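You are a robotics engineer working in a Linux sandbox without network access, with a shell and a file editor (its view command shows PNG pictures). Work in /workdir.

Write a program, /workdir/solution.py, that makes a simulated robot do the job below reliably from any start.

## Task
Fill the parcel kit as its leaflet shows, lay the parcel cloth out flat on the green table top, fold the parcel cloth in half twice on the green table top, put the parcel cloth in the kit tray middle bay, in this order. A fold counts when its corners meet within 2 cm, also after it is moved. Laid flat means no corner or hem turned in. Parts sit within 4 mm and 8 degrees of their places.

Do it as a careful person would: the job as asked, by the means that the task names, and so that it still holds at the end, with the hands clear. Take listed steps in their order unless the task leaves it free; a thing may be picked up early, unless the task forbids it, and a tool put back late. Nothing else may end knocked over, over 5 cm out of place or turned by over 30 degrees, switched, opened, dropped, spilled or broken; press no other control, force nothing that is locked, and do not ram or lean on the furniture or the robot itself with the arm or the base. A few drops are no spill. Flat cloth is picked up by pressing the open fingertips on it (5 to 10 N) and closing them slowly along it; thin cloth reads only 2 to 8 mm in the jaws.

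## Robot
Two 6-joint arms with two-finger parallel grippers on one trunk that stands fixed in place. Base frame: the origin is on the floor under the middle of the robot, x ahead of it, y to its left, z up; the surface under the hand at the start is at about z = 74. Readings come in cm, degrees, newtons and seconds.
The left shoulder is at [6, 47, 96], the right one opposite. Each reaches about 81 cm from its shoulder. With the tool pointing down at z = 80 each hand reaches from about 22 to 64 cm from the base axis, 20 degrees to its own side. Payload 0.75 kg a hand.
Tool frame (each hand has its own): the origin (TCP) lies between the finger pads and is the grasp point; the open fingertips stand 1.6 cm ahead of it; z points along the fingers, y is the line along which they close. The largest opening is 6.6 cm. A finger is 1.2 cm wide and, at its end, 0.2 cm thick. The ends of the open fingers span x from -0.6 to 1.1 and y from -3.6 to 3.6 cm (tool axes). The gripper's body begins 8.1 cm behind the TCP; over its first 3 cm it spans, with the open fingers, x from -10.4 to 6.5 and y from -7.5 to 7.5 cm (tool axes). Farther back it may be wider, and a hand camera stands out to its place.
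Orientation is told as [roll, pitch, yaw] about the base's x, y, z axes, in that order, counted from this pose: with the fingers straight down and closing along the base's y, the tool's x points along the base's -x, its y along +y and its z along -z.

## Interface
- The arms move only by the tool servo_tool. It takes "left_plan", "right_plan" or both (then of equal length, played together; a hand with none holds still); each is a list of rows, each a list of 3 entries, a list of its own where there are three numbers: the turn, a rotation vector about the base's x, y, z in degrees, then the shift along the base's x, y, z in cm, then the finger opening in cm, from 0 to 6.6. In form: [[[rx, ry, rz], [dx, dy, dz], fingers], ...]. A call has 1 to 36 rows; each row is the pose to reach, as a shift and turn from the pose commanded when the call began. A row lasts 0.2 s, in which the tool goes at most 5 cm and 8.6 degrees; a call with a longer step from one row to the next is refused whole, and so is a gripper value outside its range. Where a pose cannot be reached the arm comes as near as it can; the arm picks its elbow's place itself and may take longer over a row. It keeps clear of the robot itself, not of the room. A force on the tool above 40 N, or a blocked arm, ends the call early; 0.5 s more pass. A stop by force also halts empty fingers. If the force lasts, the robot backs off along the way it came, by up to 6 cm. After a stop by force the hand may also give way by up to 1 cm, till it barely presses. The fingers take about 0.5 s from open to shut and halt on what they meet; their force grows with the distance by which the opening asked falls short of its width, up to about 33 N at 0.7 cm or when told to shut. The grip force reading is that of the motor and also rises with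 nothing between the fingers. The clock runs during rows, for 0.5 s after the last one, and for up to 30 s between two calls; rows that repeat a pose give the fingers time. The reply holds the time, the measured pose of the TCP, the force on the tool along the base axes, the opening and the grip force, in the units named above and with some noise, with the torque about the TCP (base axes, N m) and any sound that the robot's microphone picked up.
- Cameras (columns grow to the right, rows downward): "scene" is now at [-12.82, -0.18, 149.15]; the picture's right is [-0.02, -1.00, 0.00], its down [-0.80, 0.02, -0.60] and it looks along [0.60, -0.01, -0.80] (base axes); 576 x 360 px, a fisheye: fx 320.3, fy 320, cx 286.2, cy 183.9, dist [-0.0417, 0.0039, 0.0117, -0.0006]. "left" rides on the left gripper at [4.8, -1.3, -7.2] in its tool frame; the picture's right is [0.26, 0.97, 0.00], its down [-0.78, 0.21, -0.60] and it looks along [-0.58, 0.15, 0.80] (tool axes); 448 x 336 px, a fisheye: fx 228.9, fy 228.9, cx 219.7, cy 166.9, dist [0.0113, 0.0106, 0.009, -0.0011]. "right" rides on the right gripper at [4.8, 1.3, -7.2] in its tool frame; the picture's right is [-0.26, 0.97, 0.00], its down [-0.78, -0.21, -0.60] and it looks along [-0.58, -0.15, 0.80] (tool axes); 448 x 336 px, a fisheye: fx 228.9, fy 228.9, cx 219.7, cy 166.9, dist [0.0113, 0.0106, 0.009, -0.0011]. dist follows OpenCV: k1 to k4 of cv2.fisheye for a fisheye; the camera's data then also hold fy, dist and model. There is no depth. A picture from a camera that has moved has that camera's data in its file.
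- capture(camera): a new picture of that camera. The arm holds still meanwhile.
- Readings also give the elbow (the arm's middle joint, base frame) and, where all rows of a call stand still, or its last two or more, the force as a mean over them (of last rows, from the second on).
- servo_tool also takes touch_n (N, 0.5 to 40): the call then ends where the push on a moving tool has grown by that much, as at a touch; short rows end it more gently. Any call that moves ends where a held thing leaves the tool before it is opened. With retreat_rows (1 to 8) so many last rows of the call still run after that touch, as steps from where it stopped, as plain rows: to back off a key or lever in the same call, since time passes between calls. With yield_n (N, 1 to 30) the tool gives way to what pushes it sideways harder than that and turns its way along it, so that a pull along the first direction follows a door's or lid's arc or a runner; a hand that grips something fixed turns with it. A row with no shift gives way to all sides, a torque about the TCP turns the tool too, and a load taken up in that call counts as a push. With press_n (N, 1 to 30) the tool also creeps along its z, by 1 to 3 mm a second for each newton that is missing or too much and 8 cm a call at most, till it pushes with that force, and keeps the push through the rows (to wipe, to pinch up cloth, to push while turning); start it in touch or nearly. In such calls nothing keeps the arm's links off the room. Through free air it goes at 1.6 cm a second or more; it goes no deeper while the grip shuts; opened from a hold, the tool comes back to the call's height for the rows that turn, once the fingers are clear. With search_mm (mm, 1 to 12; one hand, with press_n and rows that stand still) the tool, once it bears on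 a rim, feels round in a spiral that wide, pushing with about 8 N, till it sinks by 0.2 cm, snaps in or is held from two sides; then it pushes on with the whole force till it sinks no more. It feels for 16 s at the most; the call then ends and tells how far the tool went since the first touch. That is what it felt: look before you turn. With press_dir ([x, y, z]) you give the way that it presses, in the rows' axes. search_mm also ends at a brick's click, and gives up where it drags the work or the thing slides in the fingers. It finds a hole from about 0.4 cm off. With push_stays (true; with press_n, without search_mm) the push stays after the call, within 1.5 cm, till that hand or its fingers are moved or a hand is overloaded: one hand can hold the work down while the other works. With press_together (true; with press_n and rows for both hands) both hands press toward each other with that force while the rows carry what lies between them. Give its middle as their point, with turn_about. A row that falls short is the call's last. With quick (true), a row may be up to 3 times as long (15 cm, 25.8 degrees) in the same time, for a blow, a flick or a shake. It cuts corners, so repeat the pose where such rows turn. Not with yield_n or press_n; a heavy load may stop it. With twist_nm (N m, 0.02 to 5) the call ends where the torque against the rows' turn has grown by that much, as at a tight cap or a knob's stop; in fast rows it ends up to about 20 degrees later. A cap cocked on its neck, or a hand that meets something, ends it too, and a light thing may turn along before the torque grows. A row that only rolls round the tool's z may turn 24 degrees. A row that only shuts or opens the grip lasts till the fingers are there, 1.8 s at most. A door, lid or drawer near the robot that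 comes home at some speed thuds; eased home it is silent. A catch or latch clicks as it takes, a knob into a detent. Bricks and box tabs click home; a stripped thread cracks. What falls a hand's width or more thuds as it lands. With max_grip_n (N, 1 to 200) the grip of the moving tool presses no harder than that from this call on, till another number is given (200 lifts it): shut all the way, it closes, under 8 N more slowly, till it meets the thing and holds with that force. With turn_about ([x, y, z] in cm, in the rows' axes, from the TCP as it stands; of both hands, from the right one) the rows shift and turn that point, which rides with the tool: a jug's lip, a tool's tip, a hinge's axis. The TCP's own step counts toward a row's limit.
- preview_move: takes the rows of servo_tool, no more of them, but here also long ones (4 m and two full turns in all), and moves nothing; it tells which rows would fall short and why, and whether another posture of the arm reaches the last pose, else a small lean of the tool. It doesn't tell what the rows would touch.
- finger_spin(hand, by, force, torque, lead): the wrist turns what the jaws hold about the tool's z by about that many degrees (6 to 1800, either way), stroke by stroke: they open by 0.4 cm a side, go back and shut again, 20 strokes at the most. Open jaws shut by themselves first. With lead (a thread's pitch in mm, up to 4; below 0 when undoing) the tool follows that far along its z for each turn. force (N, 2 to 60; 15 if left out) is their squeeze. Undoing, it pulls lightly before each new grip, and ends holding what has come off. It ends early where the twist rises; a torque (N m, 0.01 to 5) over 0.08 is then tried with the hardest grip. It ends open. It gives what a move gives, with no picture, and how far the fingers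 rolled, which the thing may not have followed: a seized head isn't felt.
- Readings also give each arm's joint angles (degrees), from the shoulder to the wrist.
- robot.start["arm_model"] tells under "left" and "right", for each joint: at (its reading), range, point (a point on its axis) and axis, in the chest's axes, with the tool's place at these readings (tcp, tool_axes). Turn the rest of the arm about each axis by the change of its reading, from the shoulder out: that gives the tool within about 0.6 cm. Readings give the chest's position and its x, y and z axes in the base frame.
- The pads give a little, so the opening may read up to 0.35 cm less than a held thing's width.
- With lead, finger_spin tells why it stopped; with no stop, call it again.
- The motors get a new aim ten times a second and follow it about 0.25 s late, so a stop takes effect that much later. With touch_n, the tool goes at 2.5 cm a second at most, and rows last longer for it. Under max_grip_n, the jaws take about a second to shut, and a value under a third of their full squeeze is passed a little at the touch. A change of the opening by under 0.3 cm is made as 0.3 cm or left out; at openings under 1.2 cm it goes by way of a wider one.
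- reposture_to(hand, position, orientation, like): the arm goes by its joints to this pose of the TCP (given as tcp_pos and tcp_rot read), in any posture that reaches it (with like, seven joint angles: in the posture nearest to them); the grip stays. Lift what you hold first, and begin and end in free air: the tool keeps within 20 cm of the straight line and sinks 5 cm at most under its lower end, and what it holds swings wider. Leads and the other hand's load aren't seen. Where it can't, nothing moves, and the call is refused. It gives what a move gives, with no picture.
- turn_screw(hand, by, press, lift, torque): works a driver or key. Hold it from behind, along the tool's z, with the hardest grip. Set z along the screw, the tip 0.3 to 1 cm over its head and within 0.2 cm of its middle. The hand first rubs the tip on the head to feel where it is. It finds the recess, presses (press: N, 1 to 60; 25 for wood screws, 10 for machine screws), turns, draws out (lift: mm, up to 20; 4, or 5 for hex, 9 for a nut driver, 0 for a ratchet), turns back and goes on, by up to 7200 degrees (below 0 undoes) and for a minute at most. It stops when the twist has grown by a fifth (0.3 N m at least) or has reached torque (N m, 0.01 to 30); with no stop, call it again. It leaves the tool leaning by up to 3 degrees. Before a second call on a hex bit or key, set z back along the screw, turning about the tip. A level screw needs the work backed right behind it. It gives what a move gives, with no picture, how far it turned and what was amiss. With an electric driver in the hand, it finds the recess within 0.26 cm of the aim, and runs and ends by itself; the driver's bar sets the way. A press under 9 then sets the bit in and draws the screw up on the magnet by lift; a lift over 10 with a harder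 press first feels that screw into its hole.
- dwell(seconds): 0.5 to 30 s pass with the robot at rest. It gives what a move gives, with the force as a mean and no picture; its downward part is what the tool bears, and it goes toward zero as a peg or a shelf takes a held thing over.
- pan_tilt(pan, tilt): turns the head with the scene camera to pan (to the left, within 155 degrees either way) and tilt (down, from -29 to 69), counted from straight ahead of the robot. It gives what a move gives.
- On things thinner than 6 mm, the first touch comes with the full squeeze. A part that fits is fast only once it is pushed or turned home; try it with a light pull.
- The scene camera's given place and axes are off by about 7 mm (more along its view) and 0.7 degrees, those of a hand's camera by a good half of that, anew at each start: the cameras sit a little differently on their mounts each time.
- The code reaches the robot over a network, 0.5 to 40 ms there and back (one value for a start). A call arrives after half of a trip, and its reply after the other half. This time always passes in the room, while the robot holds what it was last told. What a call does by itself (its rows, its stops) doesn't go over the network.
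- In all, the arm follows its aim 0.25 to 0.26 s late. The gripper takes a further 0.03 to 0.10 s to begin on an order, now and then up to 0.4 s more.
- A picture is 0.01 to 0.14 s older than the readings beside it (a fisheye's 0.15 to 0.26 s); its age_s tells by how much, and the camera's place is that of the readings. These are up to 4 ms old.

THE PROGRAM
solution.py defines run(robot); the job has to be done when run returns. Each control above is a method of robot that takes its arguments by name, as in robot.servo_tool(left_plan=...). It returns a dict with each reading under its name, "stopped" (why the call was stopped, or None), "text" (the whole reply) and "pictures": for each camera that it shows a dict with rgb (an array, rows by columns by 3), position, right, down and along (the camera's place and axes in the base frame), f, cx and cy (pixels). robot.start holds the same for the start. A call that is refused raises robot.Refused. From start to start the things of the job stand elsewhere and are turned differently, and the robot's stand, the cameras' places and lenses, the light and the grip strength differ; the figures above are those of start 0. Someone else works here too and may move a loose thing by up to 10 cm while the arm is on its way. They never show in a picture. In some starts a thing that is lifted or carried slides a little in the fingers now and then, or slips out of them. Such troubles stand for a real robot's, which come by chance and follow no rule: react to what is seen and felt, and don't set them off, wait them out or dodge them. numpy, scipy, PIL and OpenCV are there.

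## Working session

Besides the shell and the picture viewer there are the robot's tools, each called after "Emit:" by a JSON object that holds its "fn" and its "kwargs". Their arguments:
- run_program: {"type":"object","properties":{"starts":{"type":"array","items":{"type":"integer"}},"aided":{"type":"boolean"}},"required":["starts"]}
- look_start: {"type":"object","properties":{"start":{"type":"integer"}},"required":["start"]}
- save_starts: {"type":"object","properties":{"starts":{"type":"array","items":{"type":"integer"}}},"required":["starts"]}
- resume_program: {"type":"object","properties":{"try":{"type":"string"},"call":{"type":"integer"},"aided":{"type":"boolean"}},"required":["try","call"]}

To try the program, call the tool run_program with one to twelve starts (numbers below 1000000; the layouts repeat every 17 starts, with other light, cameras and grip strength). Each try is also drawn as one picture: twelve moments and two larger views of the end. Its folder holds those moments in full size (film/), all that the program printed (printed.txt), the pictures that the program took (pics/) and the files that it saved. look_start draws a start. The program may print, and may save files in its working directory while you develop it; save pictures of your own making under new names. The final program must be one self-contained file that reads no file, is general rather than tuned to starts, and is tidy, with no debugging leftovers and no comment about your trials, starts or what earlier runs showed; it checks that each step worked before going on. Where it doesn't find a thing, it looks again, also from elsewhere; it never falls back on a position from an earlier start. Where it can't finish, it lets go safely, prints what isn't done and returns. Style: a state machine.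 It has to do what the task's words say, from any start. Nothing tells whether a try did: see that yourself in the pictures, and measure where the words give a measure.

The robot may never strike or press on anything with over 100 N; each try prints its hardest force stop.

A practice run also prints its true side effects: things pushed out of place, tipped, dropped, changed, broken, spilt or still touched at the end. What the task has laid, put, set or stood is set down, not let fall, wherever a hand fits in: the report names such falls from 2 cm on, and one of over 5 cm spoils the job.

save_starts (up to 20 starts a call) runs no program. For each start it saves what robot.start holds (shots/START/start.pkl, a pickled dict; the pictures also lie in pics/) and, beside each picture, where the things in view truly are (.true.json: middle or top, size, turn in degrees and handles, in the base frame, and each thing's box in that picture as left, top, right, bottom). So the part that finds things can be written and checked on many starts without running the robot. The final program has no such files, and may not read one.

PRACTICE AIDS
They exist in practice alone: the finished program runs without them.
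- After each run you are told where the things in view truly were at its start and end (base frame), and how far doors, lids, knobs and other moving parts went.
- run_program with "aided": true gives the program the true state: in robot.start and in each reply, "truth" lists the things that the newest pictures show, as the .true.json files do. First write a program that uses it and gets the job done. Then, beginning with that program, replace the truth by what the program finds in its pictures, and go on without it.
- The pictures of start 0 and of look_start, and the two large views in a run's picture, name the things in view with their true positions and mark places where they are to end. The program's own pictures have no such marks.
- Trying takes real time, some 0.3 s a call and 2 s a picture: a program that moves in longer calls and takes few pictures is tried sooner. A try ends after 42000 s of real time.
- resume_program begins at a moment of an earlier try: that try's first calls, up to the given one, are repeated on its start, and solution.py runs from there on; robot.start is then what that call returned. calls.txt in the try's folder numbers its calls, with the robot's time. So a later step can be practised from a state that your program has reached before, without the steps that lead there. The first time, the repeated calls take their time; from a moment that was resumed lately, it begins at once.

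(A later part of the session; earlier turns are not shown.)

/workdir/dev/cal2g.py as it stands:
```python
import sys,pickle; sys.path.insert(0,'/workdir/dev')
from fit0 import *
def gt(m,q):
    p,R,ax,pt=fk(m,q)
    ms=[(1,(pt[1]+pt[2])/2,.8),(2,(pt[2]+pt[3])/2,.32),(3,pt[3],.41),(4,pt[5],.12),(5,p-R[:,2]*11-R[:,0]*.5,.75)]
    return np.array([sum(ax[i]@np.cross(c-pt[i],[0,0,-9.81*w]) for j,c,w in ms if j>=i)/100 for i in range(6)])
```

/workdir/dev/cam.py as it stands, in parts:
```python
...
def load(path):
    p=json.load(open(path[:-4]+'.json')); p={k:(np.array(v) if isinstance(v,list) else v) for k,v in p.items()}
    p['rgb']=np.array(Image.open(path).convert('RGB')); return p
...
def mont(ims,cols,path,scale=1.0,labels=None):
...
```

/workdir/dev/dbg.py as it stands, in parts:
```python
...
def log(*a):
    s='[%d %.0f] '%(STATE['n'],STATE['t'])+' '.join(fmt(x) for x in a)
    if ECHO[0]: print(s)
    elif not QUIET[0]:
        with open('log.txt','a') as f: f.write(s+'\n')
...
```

```bash
cd /workdir && cat src/b_vision.py && cat dev/build.py dev/dbg.py dev/cam.py dev/t1.py
```

```text
# ---------------------------------------------------------------- pictures

# Each material runs from a lit to a shaded end in (log R/G, log G/B, log G), all taken
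# relative to the table top in the same picture; the last number is its spread in colour.
MATERIALS = {
    "table": ((0.00, 0.00, 0.15), (0.04, -0.01, -0.9), 0.050),
    "black": ((0.37, -0.21, -0.5), (0.35, -0.17, -1.9), 0.055),
    "robot": ((0.36, -0.13, -0.6), (0.33, -0.05, -2.2), 0.055),
    "pink": ((0.63, -0.26, 0.35), (0.72, -0.27, -0.6), 0.045),
    "cavity": ((0.75, -0.28, -0.6), (0.95, -0.28, -1.5), 0.060),
    "wood": ((0.61, 0.17, 0.25), (0.72, 0.30, -0.9), 0.045),
    "thread": ((0.50, 0.12, 0.45), (0.50, 0.15, -0.5), 0.045),
    "amber": ((0.62, 0.50, 0.25), (0.70, 1.15, -0.4), 0.085),
    "cap": ((-0.20, 0.16, 0.25), (-0.42, 0.30, -0.5), 0.070),
    "white": ((0.35, -0.14, 0.90), (0.35, -0.12, -0.2), 0.030),
    "cloth": ((0.41, -0.10, 0.70), (0.42, -0.05, -0.6), 0.030),
    "wax": ((0.85, -0.20, 0.05), (1.50, -0.03, -0.9), 0.085),
    "handle": ((0.62, -0.05, -0.5), (0.78, 0.12, -1.4), 0.075),
}
STAND = (np.array([-30.0, -58.0, 0.0]), np.array([16.6, 58.0, 83.6]))


class View:
    """A picture, the pose of its camera, and which pixels the robot itself hides."""

    def __init__(self, picture, frame, reference=None):
        self.lens = tuple(picture[k] for k in ("f", "fy", "cx", "cy", "dist"))
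        self.frame = frame
        self.rgb = np.asarray(picture["rgb"], np.uint8)
        self.hidden = np.zeros(self.rgb.shape[:2], np.uint8)
        self.arm = self.q = None
        logs = self.logs().reshape(-1, 3)[::5]
        green = logs[(logs[:, 0] < -0.14) & (logs[:, 1] > 0.05) & (logs[:, 2] > 3.8)]
        if len(green) < 0.02 * len(logs) and reference is not None:
            self.reference = reference
        else:
            green = green[norm(green[:, :2] - np.median(green[:, :2], 0)) < 0.08]
            self.reference = np.median(green, 0)
        self.maps = None

    def logs(self):
        L = np.log(cv2.GaussianBlur(self.rgb.astype(np.float32), (0, 0), 0.7) + 4)
        return np.dstack([L[..., 0] - L[..., 1], L[..., 1] - L[..., 2], L[..., 1]])

    def share(self, *materials):
        """For each pixel, the chance that it shows one of these materials."""
        if self.maps is None:
            colour = self.logs() - self.reference.astype(np.float32)
            noise = 0.015 * np.exp(-np.minimum(colour[..., 2], 0))
            odds = {}
            for name, (lit, shaded, spread) in MATERIALS.items():
                scale = np.float32([1 / spread, 1 / spread, 1 / 0.16])
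                way = np.float32(np.subtract(shaded, lit)) * scale
                miss = (colour - np.float32(lit)) * scale
                miss -= np.clip(miss @ way / (way @ way), 0, 1)[..., None] * way
                widen = 1 + (noise / spread) ** 2
                square = (miss[..., 0] ** 2 + miss[..., 1] ** 2) / widen + miss[..., 2] ** 2
                odds[name] = (1 + square / 6) ** -4.5
            total = sum(odds.values()) + 0.004
            self.maps = {name: np.uint8(255 * value / total) for name, value in odds.items()}
        return sum(self.maps[name].astype(np.float32) for name in materials) / 255

    @property
    def eye(self):
        return pos(self.frame)

    def pixel(self, points):
        local = (np.asarray(points) - self.eye) @ self.frame[:3, :3]
        f, fy, cx, cy, k = self.lens
        radius = norm(local[..., :2]) + 1e-9
        angle = np.minimum(np.arctan2(radius, local[..., 2]), 1.6)
        a2 = angle * angle
        bent = angle * (1 + a2 * (k[0] + a2 * (k[1] + a2 * (k[2] + a2 * k[3])))) / radius
        return np.stack([cx + f * bent * local[..., 0], cy + fy * bent * local[..., 1]], -1)

    def hide(self, points, grow=0):
        """Marks the convex body with these corners as hidden."""
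        a, b = np.triu_indices(len(points), 1)
        share = np.linspace(0, 1, 5)[:, None, None]
        pixels = self.pixel((points[a] * share + points[b] * (1 - share)).reshape(-1, 3))
        hull = cv2.convexHull(np.int32(pixels.round()))
        cv2.fillConvexPoly(self.hidden, hull, 1)
        if grow:
            cv2.polylines(self.hidden, [hull], True, 1, 2 * grow)

    def hide_balls(self, centres, radii):
        for (u, v), size in zip(self.pixel(centres), self.lens[0] * radii / norm(centres - self.eye)):
            cv2.circle(self.hidden, (int(u), int(v)), int(size) + 2, 1, -1)

    def sees(self, points):
        u = self.pixel(points)
        height, width = self.hidden.shape
        inside = (u > 2).all(-1) & (u < (width - 3, height - 3)).all(-1)
        inside &= norm(u - self.lens[2:4]) < 1.08 * self.lens[0]
        rays = points - self.eye
        drop = np.clip((STAND[1][2] - self.eye[2]) / np.minimum(rays[..., 2], -1e-6), 0, 1)
        behind_stand = (drop < 1) & (self.eye[0] + drop * rays[..., 0] < STAND[1][0])
        return inside & ~behind_stand & (sample(self.hidden, u, cv2.INTER_NEAREST) == 0)


def sample(image, pixels, how=cv2.INTER_LINEAR):
    flat = np.float32(pixels).reshape(-1, 2)
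    count = len(flat)
    flat = np.vstack([flat, np.zeros((1024 - count % 1024, 2), np.float32)]).reshape(-1, 1024, 2)
    values = cv2.remap(image, flat, None, how, borderMode=cv2.BORDER_REPLICATE)
    return values.reshape((-1,) + image.shape[2:])[:count].reshape(np.shape(pixels)[:-1] + image.shape[2:])


class Chart:
    """A grid over a level patch, rows along x and columns along y."""

    def __init__(self, low, high, step):
        self.low, self.step = np.array(low[:2], float), step
        axes = [np.arange(a, b, step) for a, b in zip(low[:2], high[:2])]
        self.xy = mesh(*axes).reshape(len(axes[0]), len(axes[1]), 2)

    def draw(self, view, image, z):
        """The image as it lies at height z, and where the view sees it."""
        points = on_table(self.xy, z - TABLE)
        return sample(image, view.pixel(points)), view.sees(points)

    def place(self, cells):
        return self.low + self.step * np.asarray(cells, float)

    def cell(self, xy):
        return (np.asarray(xy)[..., :2] - self.low) / self.step


# ---------------------------------------------------------------- shapes

def line_edge(a, b, outward, step=0.45):
    a, b = np.array([*a, 0.0]), np.array([*b, 0.0])
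    count = max(2, int(norm(b - a) / step))
    points = a + (np.arange(count)[:, None] + 0.5) / count * (b - a)
    return np.hstack([points, np.tile(np.r_[unit(b - a), outward, 0], (count, 1))])


def box_edges(x, half_x, half_y, sense=1, trim=0.15):
    return ([line_edge((x - half_x + trim, s * half_y), (x + half_x - trim, s * half_y), (0, s * sense))
             for s in (1, -1)]
            + [line_edge((x + s * half_x, trim - half_y), (x + s * half_x, half_y - trim), (s * sense, 0))
               for s in (1, -1)])


def ring(count):
    return turn(2, (np.arange(count) + 0.5) * 360 / count)[..., 0]


class Slab:
    """A thing known by its level top, in which its origin lies; x is its long axis."""

    def evidence(self, view, chart, z):
        values, seen = chart.draw(view, view.share(*self.materials), z)
        return np.float32((2 * values - 1) * seen)

    def search(self, views, low, high, z, yaws, count=3):
        """The likeliest level poses whose origin lies between low and high."""
        step = 0.35
        margin = round((norm(self.half[:2]) + 1.5) / step) * step
        chart = Chart(np.array(low[:2]) - margin, np.array(high[:2]) + margin + step, step)
        evidence = sum(self.evidence(view, chart, z) for view in views) / len(views)
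        cells = Chart((-margin, -margin), (margin + step / 2,) * 2, step).xy
        found = []
        for yaw in yaws:
            pattern = np.float32(self.pattern(cells @ turn(2, yaw)[:2, :2]))
            scores = cv2.matchTemplate(evidence, pattern, cv2.TM_CCORR) / np.abs(pattern).sum()
            for _ in range(count):
                _, score, _, (j, i) = cv2.minMaxLoc(scores)
                found.append((score, chart.place((i, j)) + margin, yaw))
                cv2.circle(scores, (j, i), 8, -1, -1)
        best = []
        for score, xy, yaw in sorted(found, key=lambda entry: -entry[0]):
            if all(norm(xy - b[1]) > 2.5 or abs(wrap(yaw - b[2], 180)) > 12 for b in best):
                best.append((score, xy, yaw))
        return [pose([*xy, z], turn(2, yaw)) for _, xy, yaw in best[:count]]

    def edges(self, T, eye):
        return apply(T, self.lines[:, :3]), self.lines[:, 3:6] @ T[:3, :3].T, self.lines[:, 6:] @ T[:3, :3].T

    def distance(self, points):
        beyond = np.abs(points + self.half[2] * Z) - self.half
        return norm(np.maximum(beyond, 0)) + np.minimum(beyond.max(-1), 0)


class Block(Slab):
    """A foam block; holes are (x, half width, whether square)."""

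    half = np.array([12.4, 2.6, 2.0])

    def __init__(self, name, materials, holes):
        self.name, self.materials, self.holes = name, materials, holes
        lines = box_edges(0, *self.half[:2])
        for x, size, square in holes:
            if square:
                lines += box_edges(x, size, size, -1, 0.0)
            else:
                radial = ring(int(15 * size))
                lines.append(np.hstack([x * X + size * radial, np.cross(Z, radial), -radial]))
        self.lines = np.vstack(lines)

    def pattern(self, xy):
        beyond = (np.abs(xy) - self.half[:2]).max(-1)
        weights = np.where(beyond < 0, 1.0, np.where(beyond < 1.2, -1.0, 0.0))
        for x, size, _ in self.holes:
            weights[norm(xy - (x, 0)) < size] = -1.0
        return weights

    def evidence(self, view, chart, z):
        if "black" not in self.materials:
            return super().evidence(view, chart, z)
        brightness = view.logs()[..., 2] - view.reference[2]
        top = view.share(*self.materials) * np.clip((brightness + 1.25) / 0.3, 0.3, 1)
        values, seen = chart.draw(view, np.float32(top), z)
        return np.float32((2 * values - 1) * seen)

    def respond(self, view, T, profile, width):
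        """How much each place along each profile looks like the rim of the top face."""
        inner = apply(T, self.lines[:, :3] - 0.35 * self.lines[:, 6:])
        seen = view.sees(inner)
        own = sample(view.share(*self.materials), view.pixel(inner))
        colours = np.log(sample(view.rgb, view.pixel(inner)) + 8.0)
        if (seen & (own > 0.3)).sum() < 10:
            return np.zeros(profile(0).shape[:2])
        top = np.median(colours[seen & (own > 0.3)], 0)
        miss = np.log((profile(-3) + profile(-4) + profile(-5)) / 3 + 8) - top
        shade = miss.mean(-1)
        alike = np.exp(-0.5 * ((shade / 0.2) ** 2 + (norm(miss - shade[..., None]) / 0.09) ** 2))
        step = norm(profile(-1) + profile(-2) - profile(1) - profile(2)) / 2 / np.exp(top).mean()
        return alike * np.sqrt(step / 0.12) * 0.8


class Tray(Slab):
    name = "kit tray"
    materials = ("wood",)
    half = np.array([12.9, 15.6, 1.5])
    BAY = 12.57
    FLOOR = -2.6

    def __init__(self):
        self.lines = np.vstack(box_edges(0, 12.75, 15.45, 1, 0.6)
                               + [line_edge((-12, s * 9.7), (12, s * 9.7), (0, s)) for s in (1, -1)])

    def pattern(self, xy):
        beyond = (np.abs(xy) - self.half[:2]).max(-1)
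        return np.where(beyond < -2, 0.1, np.where(beyond < 0, 1.0, np.where(beyond < 1.5, -1.0, 0.0)))

    def respond(self, view, T, profile, width):
        """How much each place along each profile looks like the bright top of a thin wall."""
        gap = np.clip(np.round(0.55 * width), 3, 9).astype(int)
        middle = (profile(-1) + profile(0) + profile(1)) / 3
        a, b = (middle[..., :2].sum(-1) - profile(s * gap)[..., :2].sum(-1) for s in (1, -1))
        woody = (middle[..., 0] > 1.08 * middle[..., 1]) & (middle[..., 1] > 1.12 * middle[..., 2])
        return woody * np.sqrt(np.maximum(0.8 * np.minimum(a, b) + 0.1 * (a + b), 0) / 12)


class Part:
    """A slim part along z, its origin in its foot, made of convex pieces.

    A piece is (materials, [(z, radius), ...]); grip is the height at which it is held.
    """

    def __init__(self, name, pieces, grip, sides=24, reversible=False):
        self.name, self.pieces, self.grip, self.sides, self.reversible = name, pieces, grip, sides, reversible
        self.profile = np.array([level for _, levels in pieces for level in levels])
        self.length, self.radius = self.profile.max(0)
        self.materials = tuple({m for materials, _ in pieces for m in materials})
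        self.width = 2 * np.interp(grip, *self.profile.T)
        corners = ring(sides) / np.cos(np.pi / sides) ** (sides == 4)
        self.hulls = [np.vstack([r * corners + z * Z for z, r in levels]) for _, levels in pieces]

    def distance(self, points):
        beyond = np.stack([norm(points[..., :2]) - self.radius * (1.3 if self.sides == 4 else 1),
                           np.abs(points[..., 2] - self.length / 2) - self.length / 2], -1)
        return norm(np.maximum(beyond, 0)) + np.minimum(beyond.max(-1), 0)

    def edges(self, T, eye):
        """Points on the outline seen from eye, with the directions along and across it."""
        ray = unit(apply(T, self.length / 2 * Z) - eye)
        across = unit(np.cross(ray, X if abs(ray[0]) < 0.8 else Y))
        axes = np.array([across, np.cross(ray, across), ray]).T

        def flat(points):
            local = (points - eye) @ axes
            return local[:, :2] / np.maximum(local[:, 2:], 0.5)

        corners = [apply(T, hull) for hull in self.hulls]
        corners = [c[cv2.convexHull(np.float32(1000 * flat(c)), returnPoints=False).ravel()] for c in corners]
        points, along, outward = [], [], []
        for own in corners:
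            sides = np.roll(own, -1, 0) - own
            counts = np.maximum(norm(sides) / 0.3, 1).astype(int)
            index = np.repeat(np.arange(len(own)), counts)
            share = (np.arange(len(index)) - (np.cumsum(counts) - counts)[index] + 0.5) / counts[index]
            p = own[index] + share[:, None] * sides[index]
            n = unit(np.cross(sides[index], p - eye))
            n *= np.sign(((p - own.mean(0)) * n).sum(1))[:, None]
            free = np.ones(len(p), bool)
            for other in corners:
                if other is not own:
                    polygon = flat(other)
                    side = np.roll(polygon, -1, 0) - polygon
                    offset = flat(p + 0.1 * n)[:, None] - polygon
                    cross = side[:, 0] * offset[..., 1] - side[:, 1] * offset[..., 0]
                    free &= (cross > 0).any(1) & (cross < 0).any(1)
            points.append(p[free])
            along.append(unit(sides[index])[free])
            outward.append(n[free])
        return np.vstack(points), np.vstack(along), np.vstack(outward)

    def respond(self, view, T, profile, width):
        """How much each place along each profile looks like this part's outline."""
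        own = view.share(*self.materials)
        inside = (profile(-3, own) + profile(-5, own) + profile(-7, own)) / 3
        outside = (profile(3, own) + profile(5, own) + profile(7, own)) / 3
        near, far = profile(-1) + profile(-2), profile(1) + profile(2)
        step = norm(near - far) / ((near + far).mean(-1) / 2 + 30)
        return np.sqrt(np.clip(inside + 0.05, 0, 0.7) * (1 - 0.8 * outside) * step / 0.03)

    def score(self, view, feet, axes):
        """For many placements: colour evidence for the part (about -1 to 1), and how much of it is in view."""
        rays = unit(feet + axes * self.length / 2 - view.eye)
        side = unit(np.cross(axes, rays) + 1e-4 * X)
        up = np.cross(rays, side)
        slant = np.abs((axes * rays).sum(-1))[:, None]
        rim = np.maximum(0.35, 2.2 * norm(feet - view.eye)[:, None] / view.lens[0])
        inner, outer = [], []
        for (materials, levels), z in itertools.product(self.pieces, np.linspace(0.04, 0.96, 9) * self.length):
            if levels[0][0] <= z < levels[-1][0]:
                r = np.interp(z, *np.array(levels).T)
                middle = feet + z * axes
                inner += [(materials, middle + s * r * side) for s in (-0.55, 0, 0.55)]
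                outer += [middle + s * (self.radius + rim) * side for s in (-1, 1)]
        for z, s in ((0, -1), (self.length, 1)):
            outer += [feet + z * axes + s * (self.radius * slant + rim) * up + k * self.radius * side
                      for k in (-0.6, -0.2, 0.2, 0.6)]
        own = view.share(*self.materials)
        points = np.array([p for _, p in inner])
        pixels, seen = view.pixel(points), view.sees(points)
        inside = sample(own, pixels)
        if len(self.pieces) > 1:
            for materials, _ in self.pieces:
                rows = [m == materials for m, _ in inner]
                inside[rows] = (inside[rows] + sample(view.share(*materials), pixels[rows])) / 2
        outer = np.array(outer)
        seen_outside = view.sees(outer)
        outside = (sample(own, view.pixel(outer)) * seen_outside).sum(0) / np.maximum(seen_outside.sum(0), 1)
        value = (inside * seen).sum(0) / np.maximum(seen.sum(0), 1) - outside
        return value, np.minimum(seen.mean(0), seen_outside.mean(0)) ** 2

    def lying(self, xy, yaw):
        R = turn(2, yaw) @ turn(1, 90)
        return pose(on_table(xy, self.profile[0, 1]) - self.length / 2 * R[..., 2], R)

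    def search(self, views, spots, lying, count=4):
        """The likeliest (score, pose) on the table at these spots, standing or lying."""
        height = self.radius if lying else 0.55 * self.length
        middles = on_table(spots, height)
        votes = [(sample(view.share(*self.materials), view.pixel(middles)) - 0.3) * view.sees(middles)
                 for view in views]
        spots = spots[np.sum(votes, 0) > 0]
        if not len(spots):
            return []
        if lying:
            spots = spots[::1 + len(spots) // 700]
            yaws = np.arange(0, 180 if self.reversible else 360, 10)
            poses = self.lying(np.repeat(spots, len(yaws), 0), np.tile(yaws, len(spots)))
        else:
            poses = pose(on_table(spots))
        values, weights = np.array([self.score(view, pos(poses), poses[:, :3, 2]) for view in views]).swapaxes(0, 1)
        scores = (values * weights).sum(0) / (weights.sum(0) + 0.15)
        middles = pos(poses) + self.length / 2 * poses[:, :3, 2]
        best = []
        while len(best) < count and scores.max() > 0.15:
            k = scores.argmax()
            best.append((scores[k], poses[k]))
            scores[norm(middles - middles[k]) < (1.8 if lying else 2.5)] = 0
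        return best


class Fit:
    """A shape's pose, refined on its edges in some views.

    slack is the doubt about the first pose: degrees about, then cm along, the given axes.
    """

    def __init__(self, views, shape, T, slack, reaches=(5, 3, 2), axes=np.eye(3)):
        basis = np.kron(np.eye(2), axes) * slack
        x = np.zeros(6)
        self.T = T
        for reach in reaches:
            found = [self.measure(view, shape, reach) for view in views]
            rows, misses, strong = (np.concatenate(column) for column in zip(*found))
            J, misses = rows[strong] @ basis, misses[strong]
            step = np.zeros(6)
            for scale in np.geomspace(reach, max(0.35, reach / 6), 5):
                weights = 4 / (1 + ((misses - J @ step) / scale) ** 2) / max(1, scale) ** 2
                step = np.linalg.solve(J.T * weights @ J + np.eye(6), J.T @ (weights * misses) - x)
            x += step
            twist = basis @ x
            self.T = pose(pos(T) + twist[3:], rot(twist[:3]) @ T[:3, :3])
        good = np.abs(misses - J @ step) < 0.9
        self.count = int(good.sum())
        self.quality = self.count / (len(strong) + 10)
        self.information = rows[strong][good].T @ rows[strong][good]

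    def measure(self, view, shape, reach):
        """For each edge point in view: its motion across the edge for a twist, its miss, and if it was found."""
        points, along, outward = shape.edges(self.T, view.eye)
        u = view.pixel(points)
        slopes = np.stack([(view.pixel(points + 0.01 * axis) - u) / 0.01 for axis in (X, Y, Z)], -1)
        tangent = unit(np.einsum("nij,nj->ni", slopes, along))
        normal = tangent[:, ::-1] * (1, -1)
        width = np.einsum("ni,nij,nj->n", normal, slopes, outward)
        normal *= np.sign(width)[:, None]
        steps = np.arange(-2 * reach - 10, 2 * reach + 11)
        grid = u[:, None] + 0.5 * steps[:, None] * normal[:, None]
        columns, lines, cache = np.arange(10, len(steps) - 10), np.arange(len(u))[:, None], {}

        def profile(shift, image=None):
            """Values along each normal, moved outward by shift half pixels."""
            key = image is None
            if key not in cache:
                source = view.rgb.astype(np.float32) if key else image
                cache[key] = sum(sample(source, grid + s * tangent[:, None]) for s in (-1, 0, 1)) / 3
            return cache[key][lines, columns + np.reshape(shift, (-1, 1))]

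        response = shape.respond(view, self.T, profile, np.abs(width))
        best = np.clip((response * np.exp(-0.1 * (steps[columns] / reach) ** 2)).argmax(1), 1, len(columns) - 2)
        a, b, c = (response[lines[:, 0], best + k] for k in (-1, 0, 1))
        misses = 0.5 * (steps[columns][best] + np.clip(0.5 * (a - c) / np.minimum(a - 2 * b + c, -1e-6), -1, 1))
        across = np.einsum("ni,nij->nj", normal, slopes)
        rows = np.hstack([np.radians(np.cross(points - pos(self.T), across)), across])
        seen = view.sees(points)
        return rows[seen], misses[seen], ((b > 1) & (b >= a) & (b >= c))[seen]


TRAY = Tray()
BLACK = Block("black foam block", ("black", "robot"),
              [(-8.25, 1.8, False), (-2.75, 1.7, False), (2.75, 1.7, False), (8.25, 1.8, False)])
PINK = Block("pink foam block", ("pink",),
             [(-9.3, 1.12, False), (-4.65, 0.92, True), (0, 1.3, False), (4.65, 0.92, True), (9.3, 1.12, False)])
REEL = Part("thread reel", [(("thread",), [(0, 1.7), (6.2, 1.7)])], 5.0, reversible=True)
BOTTLE = Part("gum bottle", [(("amber", "cloth"), [(0, 1.6), (6.0, 1.6)]),
                             (("cap",), [(6.0, 1.05), (7.9, 1.05)])], 5.0)
CANDLE = Part("candle", [(("white",), [(0, 1.0), (8.0, 1.0)])], 6.5)
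WAX = Part("wax stick", [(("wax",), [(0, 0.8), (9.0, 0.8)])], 7.4, sides=4, reversible=True)
SEAL = Part("parcel seal", [(("amber",), [(0, 1.2), (0.6, 1.2)]), (("amber",), [(0.6, 0.5), (2.0, 0.5)]),
                            (("handle",), [(2.0, 0.55), (7.0, 1.15), (8.5, 0.7)])], 7.0)


import glob,sys,re
# usage: build.py [final | driver.py]
src=''.join(open(f).read() for f in sorted(glob.glob('/workdir/src/*.py')))
open('/workdir/dev/lib.py','w').write(src)
a=sys.argv[1] if len(sys.argv)>1 else None
if a=='final': src=''.join(l for l in src.splitlines(True) if not l.rstrip().endswith('# DBG'))
elif a and a!='dev': src+='\n\n'+open(a).read()
if a: open('/workdir/solution.py','w').write(src)
import numpy as np, pickle, cv2, time, os
from PIL import Image
np.set_printoptions(suppress=True,linewidth=220,precision=2)
QUIET=[False]; ECHO=[False]; STATE={'t':0,'n':0}
def fmt(a):
    if isinstance(a,np.ndarray) and a.shape==(4,4):
        return 'P(%.2f %.2f %.2f|x %.1f|z %.3f %.3f %.3f)'%(*a[:3,3],np.degrees(np.arctan2(a[1,0],a[0,0])),*a[:3,2])
    if isinstance(a,(float,np.floating)): return '%.2f'%a
    return str(a)
def log(*a):
    s='[%d %.0f] '%(STATE['n'],STATE['t'])+' '.join(fmt(x) for x in a)
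    if ECHO[0]: print(s)
    elif not QUIET[0]:
        with open('log.txt','a') as f: f.write(s+'\n')
def keep(name,obj):
    if ECHO[0] or QUIET[0]: return
    os.makedirs('keep',exist_ok=True)
    pickle.dump(obj,open('keep/%s.pkl'%name,'wb'))
def overlay(view,items=(),z=1):
    im=view.rgb.copy(); im[view.hidden>0]=im[view.hidden>0]//2+np.uint8([0,0,50])
    im=cv2.resize(im,None,fx=z,fy=z,interpolation=cv2.INTER_CUBIC)
    for k,it in enumerate(items):
        P=it[0].edges(it[1],view.eye)[0] if isinstance(it,tuple) else np.reshape(it,(-1,3))
        for u in (view.pixel(P)+.5)*z-.5: cv2.circle(im,(int(round(u[0])),int(round(u[1]))),0 if isinstance(it,tuple) else 2,[(0,255,255),(255,255,0),(255,0,255)][k%3],-1)
    return im
def snap(name,view,items=()):
    if ECHO[0] or QUIET[0]: return
    os.makedirs('dbg',exist_ok=True)
    im=view if isinstance(view,np.ndarray) else overlay(view,items,2)
    Image.fromarray(im).save('dbg/%04d_%s.jpg'%(STATE['n'],name.replace(' ','_')),quality=90)
import numpy as np, cv2, json
from PIL import Image
def load(path):
    p=json.load(open(path[:-4]+'.json')); p={k:(np.array(v) if isinstance(v,list) else v) for k,v in p.items()}
    p['rgb']=np.array(Image.open(path).convert('RGB')); return p
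def proj(p,X):
    X=np.asarray(X,float); d=X-p['position']
    x=d@p['right'];y=d@p['down'];z=d@p['along']
    r=np.hypot(x,y)+1e-12; th=np.arctan2(r,z); k=p['dist']
    td=th*(1+k[0]*th**2+k[1]*th**4+k[2]*th**6+k[3]*th**8)
    return np.stack([p['cx']+p['f']*td*x/r,p['cy']+p['fy']*td*y/r],-1)
def warp(p,o,u,v,w,h,interp=cv2.INTER_CUBIC):
    i,j=np.meshgrid(np.arange(w),np.arange(h))
    X=np.array(o)+i[...,None]*np.array(u)+j[...,None]*np.array(v)
    m=proj(p,X).astype(np.float32)
    return cv2.remap(p['rgb'],m[...,0],m[...,1],interp)
def mont(ims,cols,path,scale=1.0,labels=None):
    ims=[cv2.resize(np.ascontiguousarray(i),None,fx=scale,fy=scale,interpolation=cv2.INTER_CUBIC if scale>1 else cv2.INTER_AREA) for i in ims]
    h=max(i.shape[0] for i in ims);w=max(i.shape[1] for i in ims)
    rows=(len(ims)+cols-1)//cols
    W=np.zeros((rows*h,cols*w,3),np.uint8)
    for k,i in enumerate(ims):
        if i.ndim==2: i=np.dstack([i]*3)
        i=i.copy()
        if labels: cv2.putText(i,str(labels[k]),(3,14),0,0.5,(255,255,0),1)
        W[k//cols*h:k//cols*h+i.shape[0],k%cols*w:k%cols*w+i.shape[1]]=i
    Image.fromarray(W).save(path)
import sys,pickle,time; sys.path.insert(0,'/workdir/dev')
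from lib import *
import dbg; from cam import mont
ims=[]
for s in (0,7):
    L=pickle.load(open(f'/workdir/runs/003_start{s}/log.pkl','rb'));st=L[0]['st']
    T={t['name']:t for t in st['truth']}
    arm=Arm('left',st)
    print(arm.lengths,arm.crank,arm.q,st['left_joint angles'],arm.mount)
    for i in (1,14,16,19,22):
        arm.read(L[i]['st']);v=View(L[i]['pics']['left'],arm.tcp@arm.mount)
        for f in finger_points(arm.width,(TIP,-5,-7)): v.hide(apply(arm.tcp,f),4)
        it=[]
        for sh in (PINK,BLACK):
            t=T[sh.name];c=np.array(t['centre']);t0=time.time()
            c=sh.search([v],c-4,c+4,78,t['yaw']+90+np.arange(-12,13,3),1)[0];t1=time.time()
            f=Fit([v],sh,c,[4,4,4,1.5,1.5,1.5],(10,7,4,3,2))
            print(s,i,sh.name,f.count,round(f.quality,2),dbg.fmt(f.T),round(t1-t0,2),round(time.time()-t1,2));it.append((sh,f.T))
        if i in (1,14,16): ims.append(dbg.overlay(v,it,1.4))
mont(ims,3,'/workdir/pics/a.png')
```

View /workdir/start0/pics/000_scene.png

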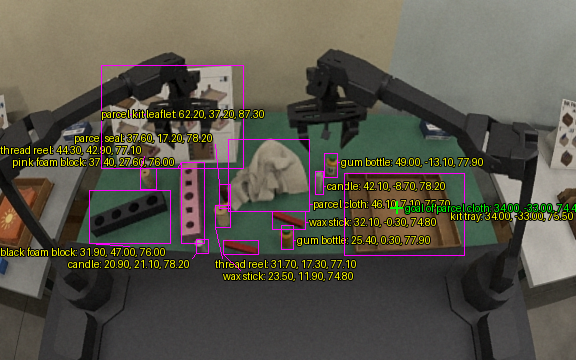

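```bash
cd /workdir && cat solution.py && cat dev/cal2.py dev/cal3.py dev/cal4.py | head -150; python3 -c "
import json;d=json.load(open('shots/0/pics/000_scene.true.json')) if 0 else None
import glob;print(glob.glob('shots/0/*'),glob.glob('shots/0/pics/*'))"
```

```text
import sys; sys.path.insert(0,'/workdir/dev')
import numpy as np, time, pickle
from kin import *
def run(robot):
    st=robot.start
    cmd={h:[np.array(st[h+'_tcp_pos'])+[0,0,.4],R0] for h in ('left','right')}
    T=st['truth']
    log=[dict(st=st)]
    def go(goals,cams=(),hold=1):
        nonlocal st
        n=1;D={}
        for h,(p,R,g) in goals.items():
            rv=m2rv(R@cmd[h][1].T);d=np.array(p)-cmd[h][0];D[h]=(rv,d,g)
            n=max(n,int(max(np.linalg.norm(rv)/8,np.linalg.norm(d)/4))+1)
            cmd[h]=[np.array(p,float),R]
        st=robot.servo_tool(**{h+'_plan':[[list(rv*min(1,(i+1)/n)),list(d*min(1,(i+1)/n)),g] for i in range(n+hold)] for h,(rv,d,g) in D.items()})
        e=dict(st=st,cmd={h:list(cmd[h]) for h in cmd},pics={})
        for h in cams: e['pics'][h]=robot.capture(camera=h)['pictures'][h]
        log.append(e)
        if st['stopped']: print(st['stopped'])
    def R(yaw,pitch,roll=0): return rv2m([0,0,yaw])@rv2m([0,pitch,0])@rv2m([roll,0,0])@R0
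    def near(n,xy): return np.array(min((t for t in T if t['name']==n),key=lambda t:np.hypot(*(np.array(t['centre'][:2])-xy)))['centre'])
    def look(c,yaw,pitch,d):
        Rm=R(yaw,pitch); a=Rm@np.array([-.58,0,.8]); return (c-a*d-Rm@np.array([4.8,0,-7.2]),Rm,6.6)
    for (a,xa),(b,xb) in [(('parcel seal',[37,17]),('gum bottle',[49,-13])),(('thread reel',[44,43]),('candle',[42,-8]))]:
        for yaw,pitch,d in ((0,20,19),(-30,-5,21),(30,-5,21)):
            go({'left':look(near(a,xa)+[0,0,2],yaw-20,pitch,d),'right':look(near(b,xb)+[0,0,2],yaw+20,pitch,d)},('left','right'))
    go({'left':([30,12,100],R(-90,10),6.6),'right':([32,-35,98],R(90,10),6.6)},('left','right'))
    go({'left':([40,12,95],R(-170,0),6.6),'right':([45,-33,92],R(170,0),6.6)},('left','right'))
    go({'left':([25,60,105],R(-80,0),6.6),'right':([30,-50,105],R(80,0),6.6)})
    robot.pan_tilt(pan=-10,tilt=35)
    go({'right':([35,-15,112],R(50,0),6.6)})
    for yaw in range(-110,200,30): go({'right':([35,-15,112],R(yaw,0),6.6)} if yaw>-110 else {'right':([35,-15,112],R(-110,0),6.6)},('scene',))
    for yaw,pitch,roll in ((90,0,0),(0,-70,0),(0,-70,40),(0,-70,-40),(0,30,0),(90,0,30)): go({'right':([40,-15,118],R(yaw,pitch,roll),6.6)},('scene',))
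    pickle.dump(log,open('log.pkl','wb'))
import sys,pickle; sys.path.insert(0,'/workdir/dev')
from fit0 import *
np.set_printoptions(suppress=True,linewidth=200,precision=2)
O=pickle.load(open('/workdir/dev/cal1.pkl','rb'))
def gt(m,q):
    p,R,ax,pt=fk(m,q)
    ms=[(1,(pt[1]+pt[2])/2,.8),(2,(pt[2]+pt[3])/2,.32),(3,pt[3],.41),(4,pt[5],.12),(5,p-R[:,2]*11-R[:,0]*.5,.75)]
    return np.array([sum(ax[i]@np.cross(c-pt[i],[0,0,-9.81*w]) for j,c,w in ms if j>=i)/100 for i in range(6)])
for s in (0,7,10):
  for h in ('right',):
    V=[O[s,h,i] for i in [1,2,7,10]+list(range(13,25))]
    m=V[0]['model']
    for v in V:
        v['q']=np.array(v['st'][h+'_joint angles'])[J]; v['tau']=gt(m,v['q'])
        v['p'],v['Rq'],v['ax'],v['pt']=fk(m,v['q'])
        v['tp']=np.array(v['st'][h+'_tcp_pos']);v['tR']=rot(v['st'][h+'_tcp_rot'])
    if s==0:
        for v in V: print(v['q'],v['tau'],v['p']-v['tp'],m2rv(v['Rq']@v['tR'].T), v['tR'].T@(v['tc']-v['tp']))
    for mode in (0,1,2):
        def cam(x,v):
            dq=x[:6]+(x[12:18]*v['tau'] if mode>0 else 0)
            if mode>1: dq=dq+x[18:24]*np.tanh(v['tau']/.03)
            p,R,_,_=fk(m,v['q']+dq);E=R@v['Rq'].T
            Rc=E@v['tR']@rv2m(x[6:9])@v['tR'].T@v['Rc'];tc=E@(v['tc']+v['tR']@x[9:12]-v['p'])+p
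            return Rc,tc
        def f(x):
            r=[]
            for v in V:
                Rc,tc=cam(x,v); r+=[m2rv(Rc@v['Rt'].T)/.1,(tc-v['tt'])/.05]
            return np.r_[np.concatenate(r),x[:6]/4,x[6:9]/.4,x[9:12]/.4,x[12:]/2]
        S=least_squares(f,np.zeros(24));r=S.fun[:len(V)*6].reshape(-1,6)*[.1,.1,.1,.05,.05,.05]
        print(s,h,mode,'rms',r.std(0),'\n  ',S.x.reshape(-1,6).round(2).tolist()[:2+mode])
import sys,pickle; sys.path.insert(0,'/workdir/dev')
from fit0 import *
np.set_printoptions(suppress=True,linewidth=200,precision=2)
O=pickle.load(open('/workdir/dev/cal1.pkl','rb'))
for s,h in ((0,'right'),(7,'left')):
    m=O[s,h,1]['model'];prev=None
    for i in range(1,25):
        v=O[s,h,i];q=np.array(v['st'][h+'_joint angles'])[J];qc=ikn(m,*v['cmd'],q)
        if prev is not None: print(s,i,'dq',(qc-prev).round(1),'err',(q-qc).round(1),'F',v['st'][h+'_contact_force'])
        prev=qc
for s in (0,7,10):
    h='right'
    V=[O[s,h,i] for i in [1,2,7,10]+list(range(13,25))]
    m=V[0]['model']
    for v in V:
        v['tp']=np.array(v['st'][h+'_tcp_pos']);v['tR']=rot(v['st'][h+'_tcp_rot'])
        v['q']=np.array(v['st'][h+'_joint angles'])[J];v['q']=(v['q']+ikn(m,v['tp'],v['tR'],v['q']))/2
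        v['p'],v['Rq'],v['ax'],v['pt']=fk(m,v['q'])
    Rm=ortho(sum(v['tR'].T@v['Rc'] for v in V));tm=np.array([4.8,1.3,-7.2])
    print('mount',Rm.T.round(3).tolist(),np.mean([v['tR'].T@(v['tc']-v['tp']) for v in V],0), 'rotvar',np.std([m2rv(v['tR'].T@v['Rc']@Rm.T) for v in V],0))
    def cam(x,v):
        p,R,_,_=fk(m,v['q']+x[:6]);p=p+v['tp']-v['p']
        return R@rv2m(x[6:9])@Rm,p+R@(tm+x[9:12])
    for mode in (0,1):
        def f(x):
            r=[]
            for v in V:
                Rc,tc=cam(x,v);q,n,ok=v['ms'];I=dict(v['intr'])
                if mode: I['f']*=1+x[15]/100;I['fy']*=1+x[15]/100;I['cx']+=x[16];I['cy']+=x[17]
                P=tray(np.array([12.75,15.45,9.7])+x[12:15])[0][ok]+v['to']
                r.append(((pix(I,(P-tc)@Rc)-q[ok])*n[ok]).sum(1)/2)
            return np.r_[np.concatenate(r),x[:6]/4,x[6:9]/.4,x[9:12]/.4,x[12:]/2]
        S=least_squares(f,np.zeros(18))
        print(s,mode,'rms px',S.fun[:-18].std()*2,S.x.reshape(-1,3).round(2).tolist())
import sys,pickle; sys.path.insert(0,'/workdir/dev')
from fit0 import *
from cal2g import gt
np.set_printoptions(suppress=True,linewidth=200,precision=2)
O=pickle.load(open('/workdir/dev/cal1.pkl','rb'))
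for s in (0,7,10):
  for h in ('left','right'):
    V=[O[s,h,i] for i in [1,2,7,10]+list(range(13,25))]
    m=V[0]['model']
    for v in V:
        v['tp']=np.array(v['st'][h+'_tcp_pos']);v['tR']=rot(v['st'][h+'_tcp_rot'])
        v['q']=np.array(v['st'][h+'_joint angles'])[J];v['q']=(v['q']+ikn(m,v['tp'],v['tR'],v['q']))/2
        v['p'],v['Rq'],v['ax'],v['pt']=fk(m,v['q']);v['tau']=gt(m,v['q'])
    A=np.vstack([np.hstack([v['tR'],np.eye(3)]) for v in V]);b=np.concatenate([v['tc']-v['tp'] for v in V])
    x=np.linalg.lstsq(A,b,rcond=None)[0];print(s,h,'mount/world',x,(A@x-b).std())
    if h=='left': continue
    Rm=ortho(sum(v['tR'].T@v['Rc'] for v in V));tm=np.array([4.8,1.3,-7.2])
    def cam(x,v):
        p,R,_,_=fk(m,v['q']+x[:6]+x[18:24]*v['tau']+x[24:30]*np.tanh(v['tau']/.03));p=p+v['tp']-v['p']
        return R@rv2m(x[6:9])@Rm,p+R@(tm+x[9:12])+x[15:18]
    for mode in (0,1,2,3,4):
        w=np.r_[[4]*6,[.4]*6,[.02]*3,[1 if mode>0 else 1e-4]*3,[1 if mode>1 else 1e-4]*6,[1 if mode>2 else 1e-4]*6,[1 if mode>3 else 1e-4]*4]
        def f(x):
            r=[]
            for v in V:
                Rc,tc=cam(x,v);q,n,ok=v['ms'];I=dict(v['intr'])
                I['f']*=1+x[30]/100;I['fy']*=1+x[30]/100;I['cx']+=x[31];I['cy']+=x[32];I['dist']=I['dist']+[x[33]/100,0,0,0]
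                P=tray(np.array([12.75,15.45,9.7])+x[12:15])[0][ok]+v['to']
                r.append(((pix(I,(P-tc)@Rc)-q[ok])*n[ok]).sum(1)/2)
            return np.r_[np.concatenate(r),x/w]
        S=least_squares(f,np.zeros(34),x_scale=w)
        print('   ',mode,'rms px %.2f'%(S.fun[:-34].std()*2),[a.round(2).tolist() for a in np.split(S.x,[6,9,12,15,18,24,30])][:4+mode])
['shots/0/start.pkl', 'shots/0/pics'] ['shots/0/pics/000_scene.png', 'shots/0/pics/000_left.json', 'shots/0/pics/000_left.png', 'shots/0/pics/000_scene.json', 'shots/0/pics/000_scene.true.json', 'shots/0/pics/000_right.true.json', 'shots/0/pics/000_right.png', 'shots/0/pics/000_left.true.json', 'shots/0/pics/000_right.json']
```

```bash
cd /workdir && cat > dev/t2.py <<'E'
import sys,pickle,json; sys.path.insert(0,'/workdir/dev')
from lib import *
import dbg; from cam import mont
for s in range(17):
    T={}
    for c in ('scene','left','right'):
        d=json.load(open(f'/workdir/shots/{s}/pics/000_{c}.true.json'))
        if s==0 and c=='scene': print(type(d), (d if isinstance(d,list) else d)[0] if isinstance(d,list) else list(d))
        for t in (d if isinstance(d,list) else d['things']): T[t['name']]=t
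    l=T.get('parcel kit leaflet');c=T.get('parcel cloth')
    print(s,l and (l['centre'],l['yaw'],l.get('tilt')), c and (c['centre'],c.get('top_z'),c['size']))
    if s<2: print(c)
ims=[]
for s in (0,7,10):
    L=pickle.load(open(f'/workdir/runs/003_start{s}/log.pkl','rb'))
    ims.append(L[-2]['pics']['scene']['rgb'])
L=pickle.load(open(f'/workdir/runs/004_start0/log.pkl','rb'))
ims.append(L[9]['pics']['scene']['rgb'] if 'scene' in L[9]['pics'] else L[10]['pics']['scene']['rgb'])
mont(ims,2,'/workdir/pics/a.png',1.3)
E
python3 dev/t2.py
```

```text
<class 'dict'> ['time_s', 'things']Traceback (most recent call last):
  File "/workdir/dev/t2.py", line 11, in <module>
    print(s,l and (l['centre'],l['yaw'],l.get('tilt')), c and (c['centre'],c.get('top_z'),c['size']))
                                                                                          ~^^^^^^^^
KeyError: 'size'
```

View /workdir/pics/a.png

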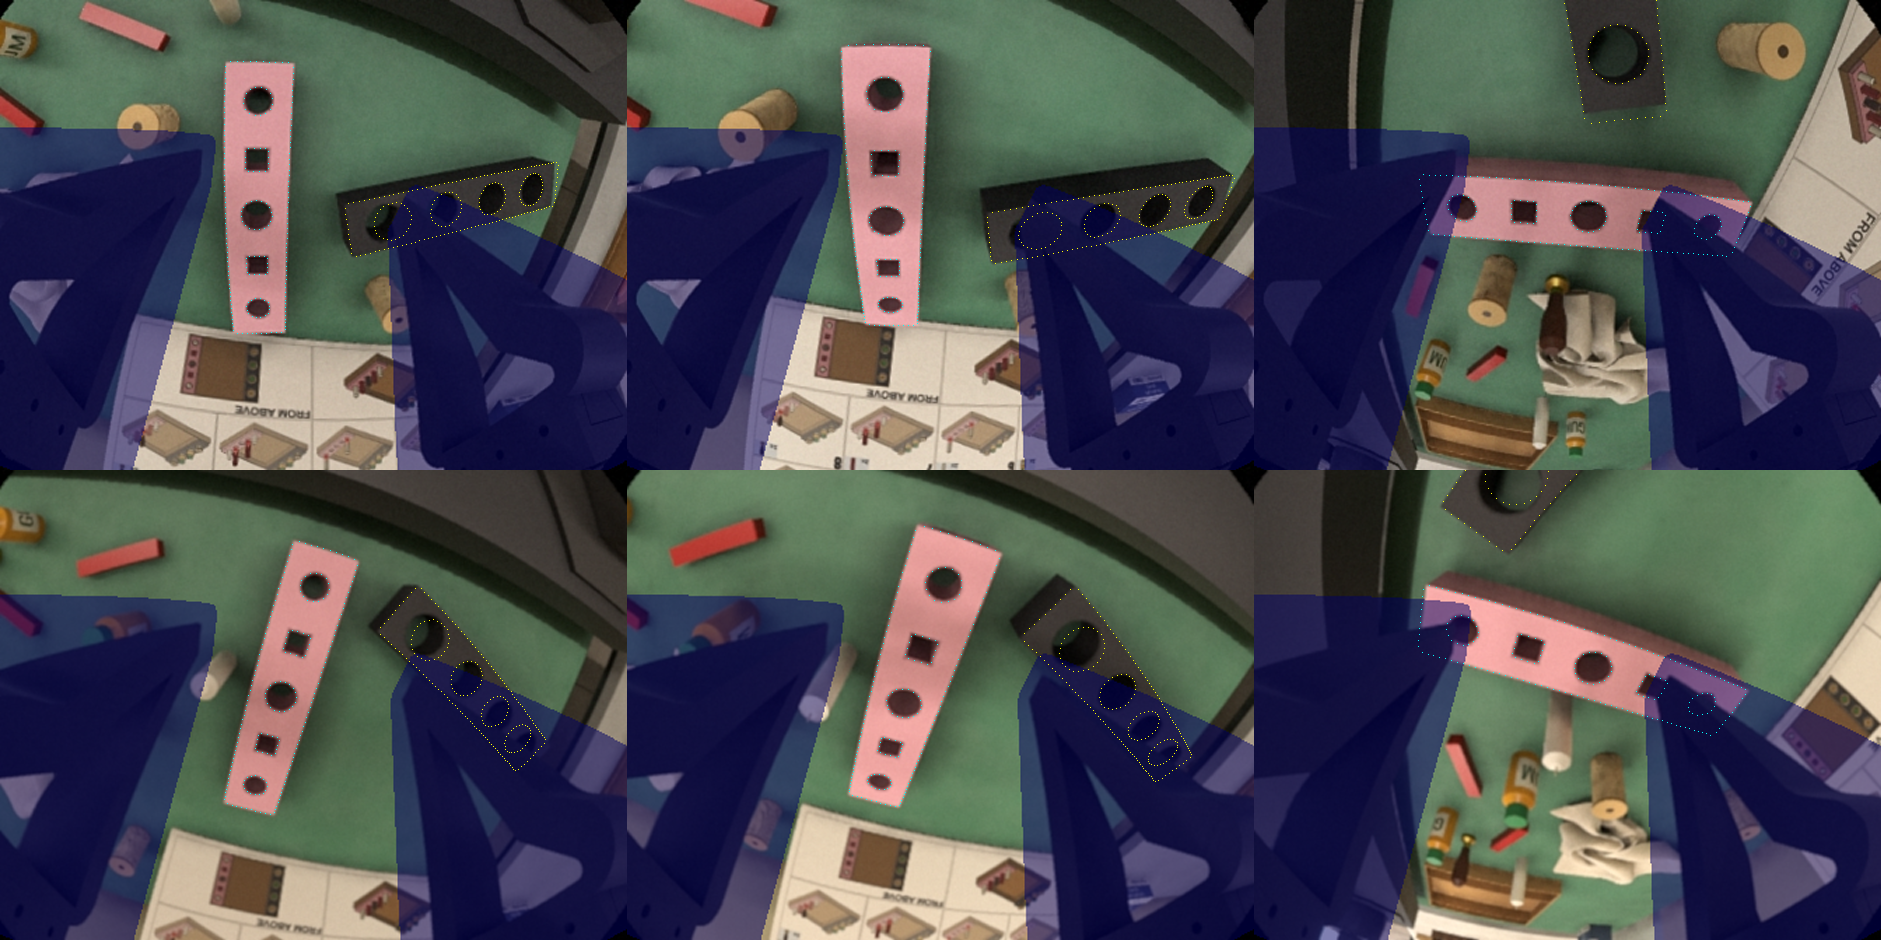

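```bash
cd /workdir && sed -i "s/,c\['size'\]))/))/" dev/t2.py && python3 dev/t2.py
```

```text
<class 'dict'> ['time_s', 'things']
0 ([62.2, 37.2, 87.3], -89.0, 0) ([46.1, 7.1, 75.7], 79.3)
{'name': 'parcel cloth', 'centre': [46.1, 7.1, 75.7], 'corners': [[62.8, 6.5, 74.1], [40.3, 18.6, 76.4], [35.1, 14.5, 74.1], [50.9, -5.0, 74.1]], 'top_z': 79.3, 'own_corners': [[35.1, 14.5, 74.1], [46.9, 14.5, 74.1], [61.2, 4.0, 74.1], [42.1, -6.3, 74.1]], 'lies_open': 0.32, 'box': [240, 29, 398, 183]}
1 None ([49.8, -8.8, 75.8], 79.2)
{'name': 'parcel cloth', 'centre': [49.8, -8.8, 75.8], 'corners': [[65.8, -10.6, 74.6], [41.9, -0.1, 74.4], [39.7, -5.3, 74.1], [56.6, -21.2, 74.8]], 'top_z': 79.2, 'own_corners': [[39.7, -5.3, 74.1], [52.9, -4.4, 74.1], [65.2, -11.8, 74.1], [43.9, -18.6, 74.1]], 'lies_open': 0.29, 'box': [238, 12, 366, 160]}
2 ([61.5, 32.9, 87.3], -91.0, 0) ([47.6, -1.3, 75.6], 79.4)
3 ([63.7, 20.5, 87.3], -90.0, 0) ([48.1, -9.7, 75.9], 80.6)
4 ([68.7, 14.4, 87.3], -92.0, 0) ([53.4, -18.7, 75.8], 79.1)
5 ([59.1, 18.5, 87.3], -94.0, 0) ([46.9, -6.4, 76.0], 79.8)
6 None ([49.4, -9.0, 75.7], 79.2)
7 None ([48.6, -4.1, 75.6], 78.8)
8 ([64.7, 27.3, 87.3], -96.0, 0) ([52.0, -4.2, 75.8], 80.5)
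9 ([66.9, 23.3, 87.3], -86.0, 0) ([48.9, -4.5, 75.9], 79.6)
10 ([64.6, 28.2, 87.3], -89.0, 0) ([46.1, -1.8, 75.7], 78.9)
11 ([62.6, 28.1, 87.3], -96.0, 0) ([46.1, -7.1, 75.7], 79.6)
12 ([69.0, 31.0, 87.3], -91.0, 0) ([54.6, -5.9, 75.7], 79.1)
13 ([62.7, 26.8, 87.3], -91.0, 0) ([49.3, -12.6, 75.8], 79.4)
14 ([67.7, 24.4, 87.3], -91.0, 0) ([45.9, -5.6, 75.7], 79.6)
15 None ([43.3, -11.6, 75.9], 79.2)
16 ([68.6, 26.5, 87.3], -87.0, 0) ([50.7, -5.8, 75.7], 79.1)Traceback (most recent call last):
  File "/workdir/dev/t2.py", line 18, in <module>
    ims.append(L[9]['pics']['scene']['rgb'] if 'scene' in L[9]['pics'] else L[10]['pics']['scene']['rgb'])
                                                                            ~~~~~~~~~~~~~^^^^^^^^^
KeyError: 'scene'
```

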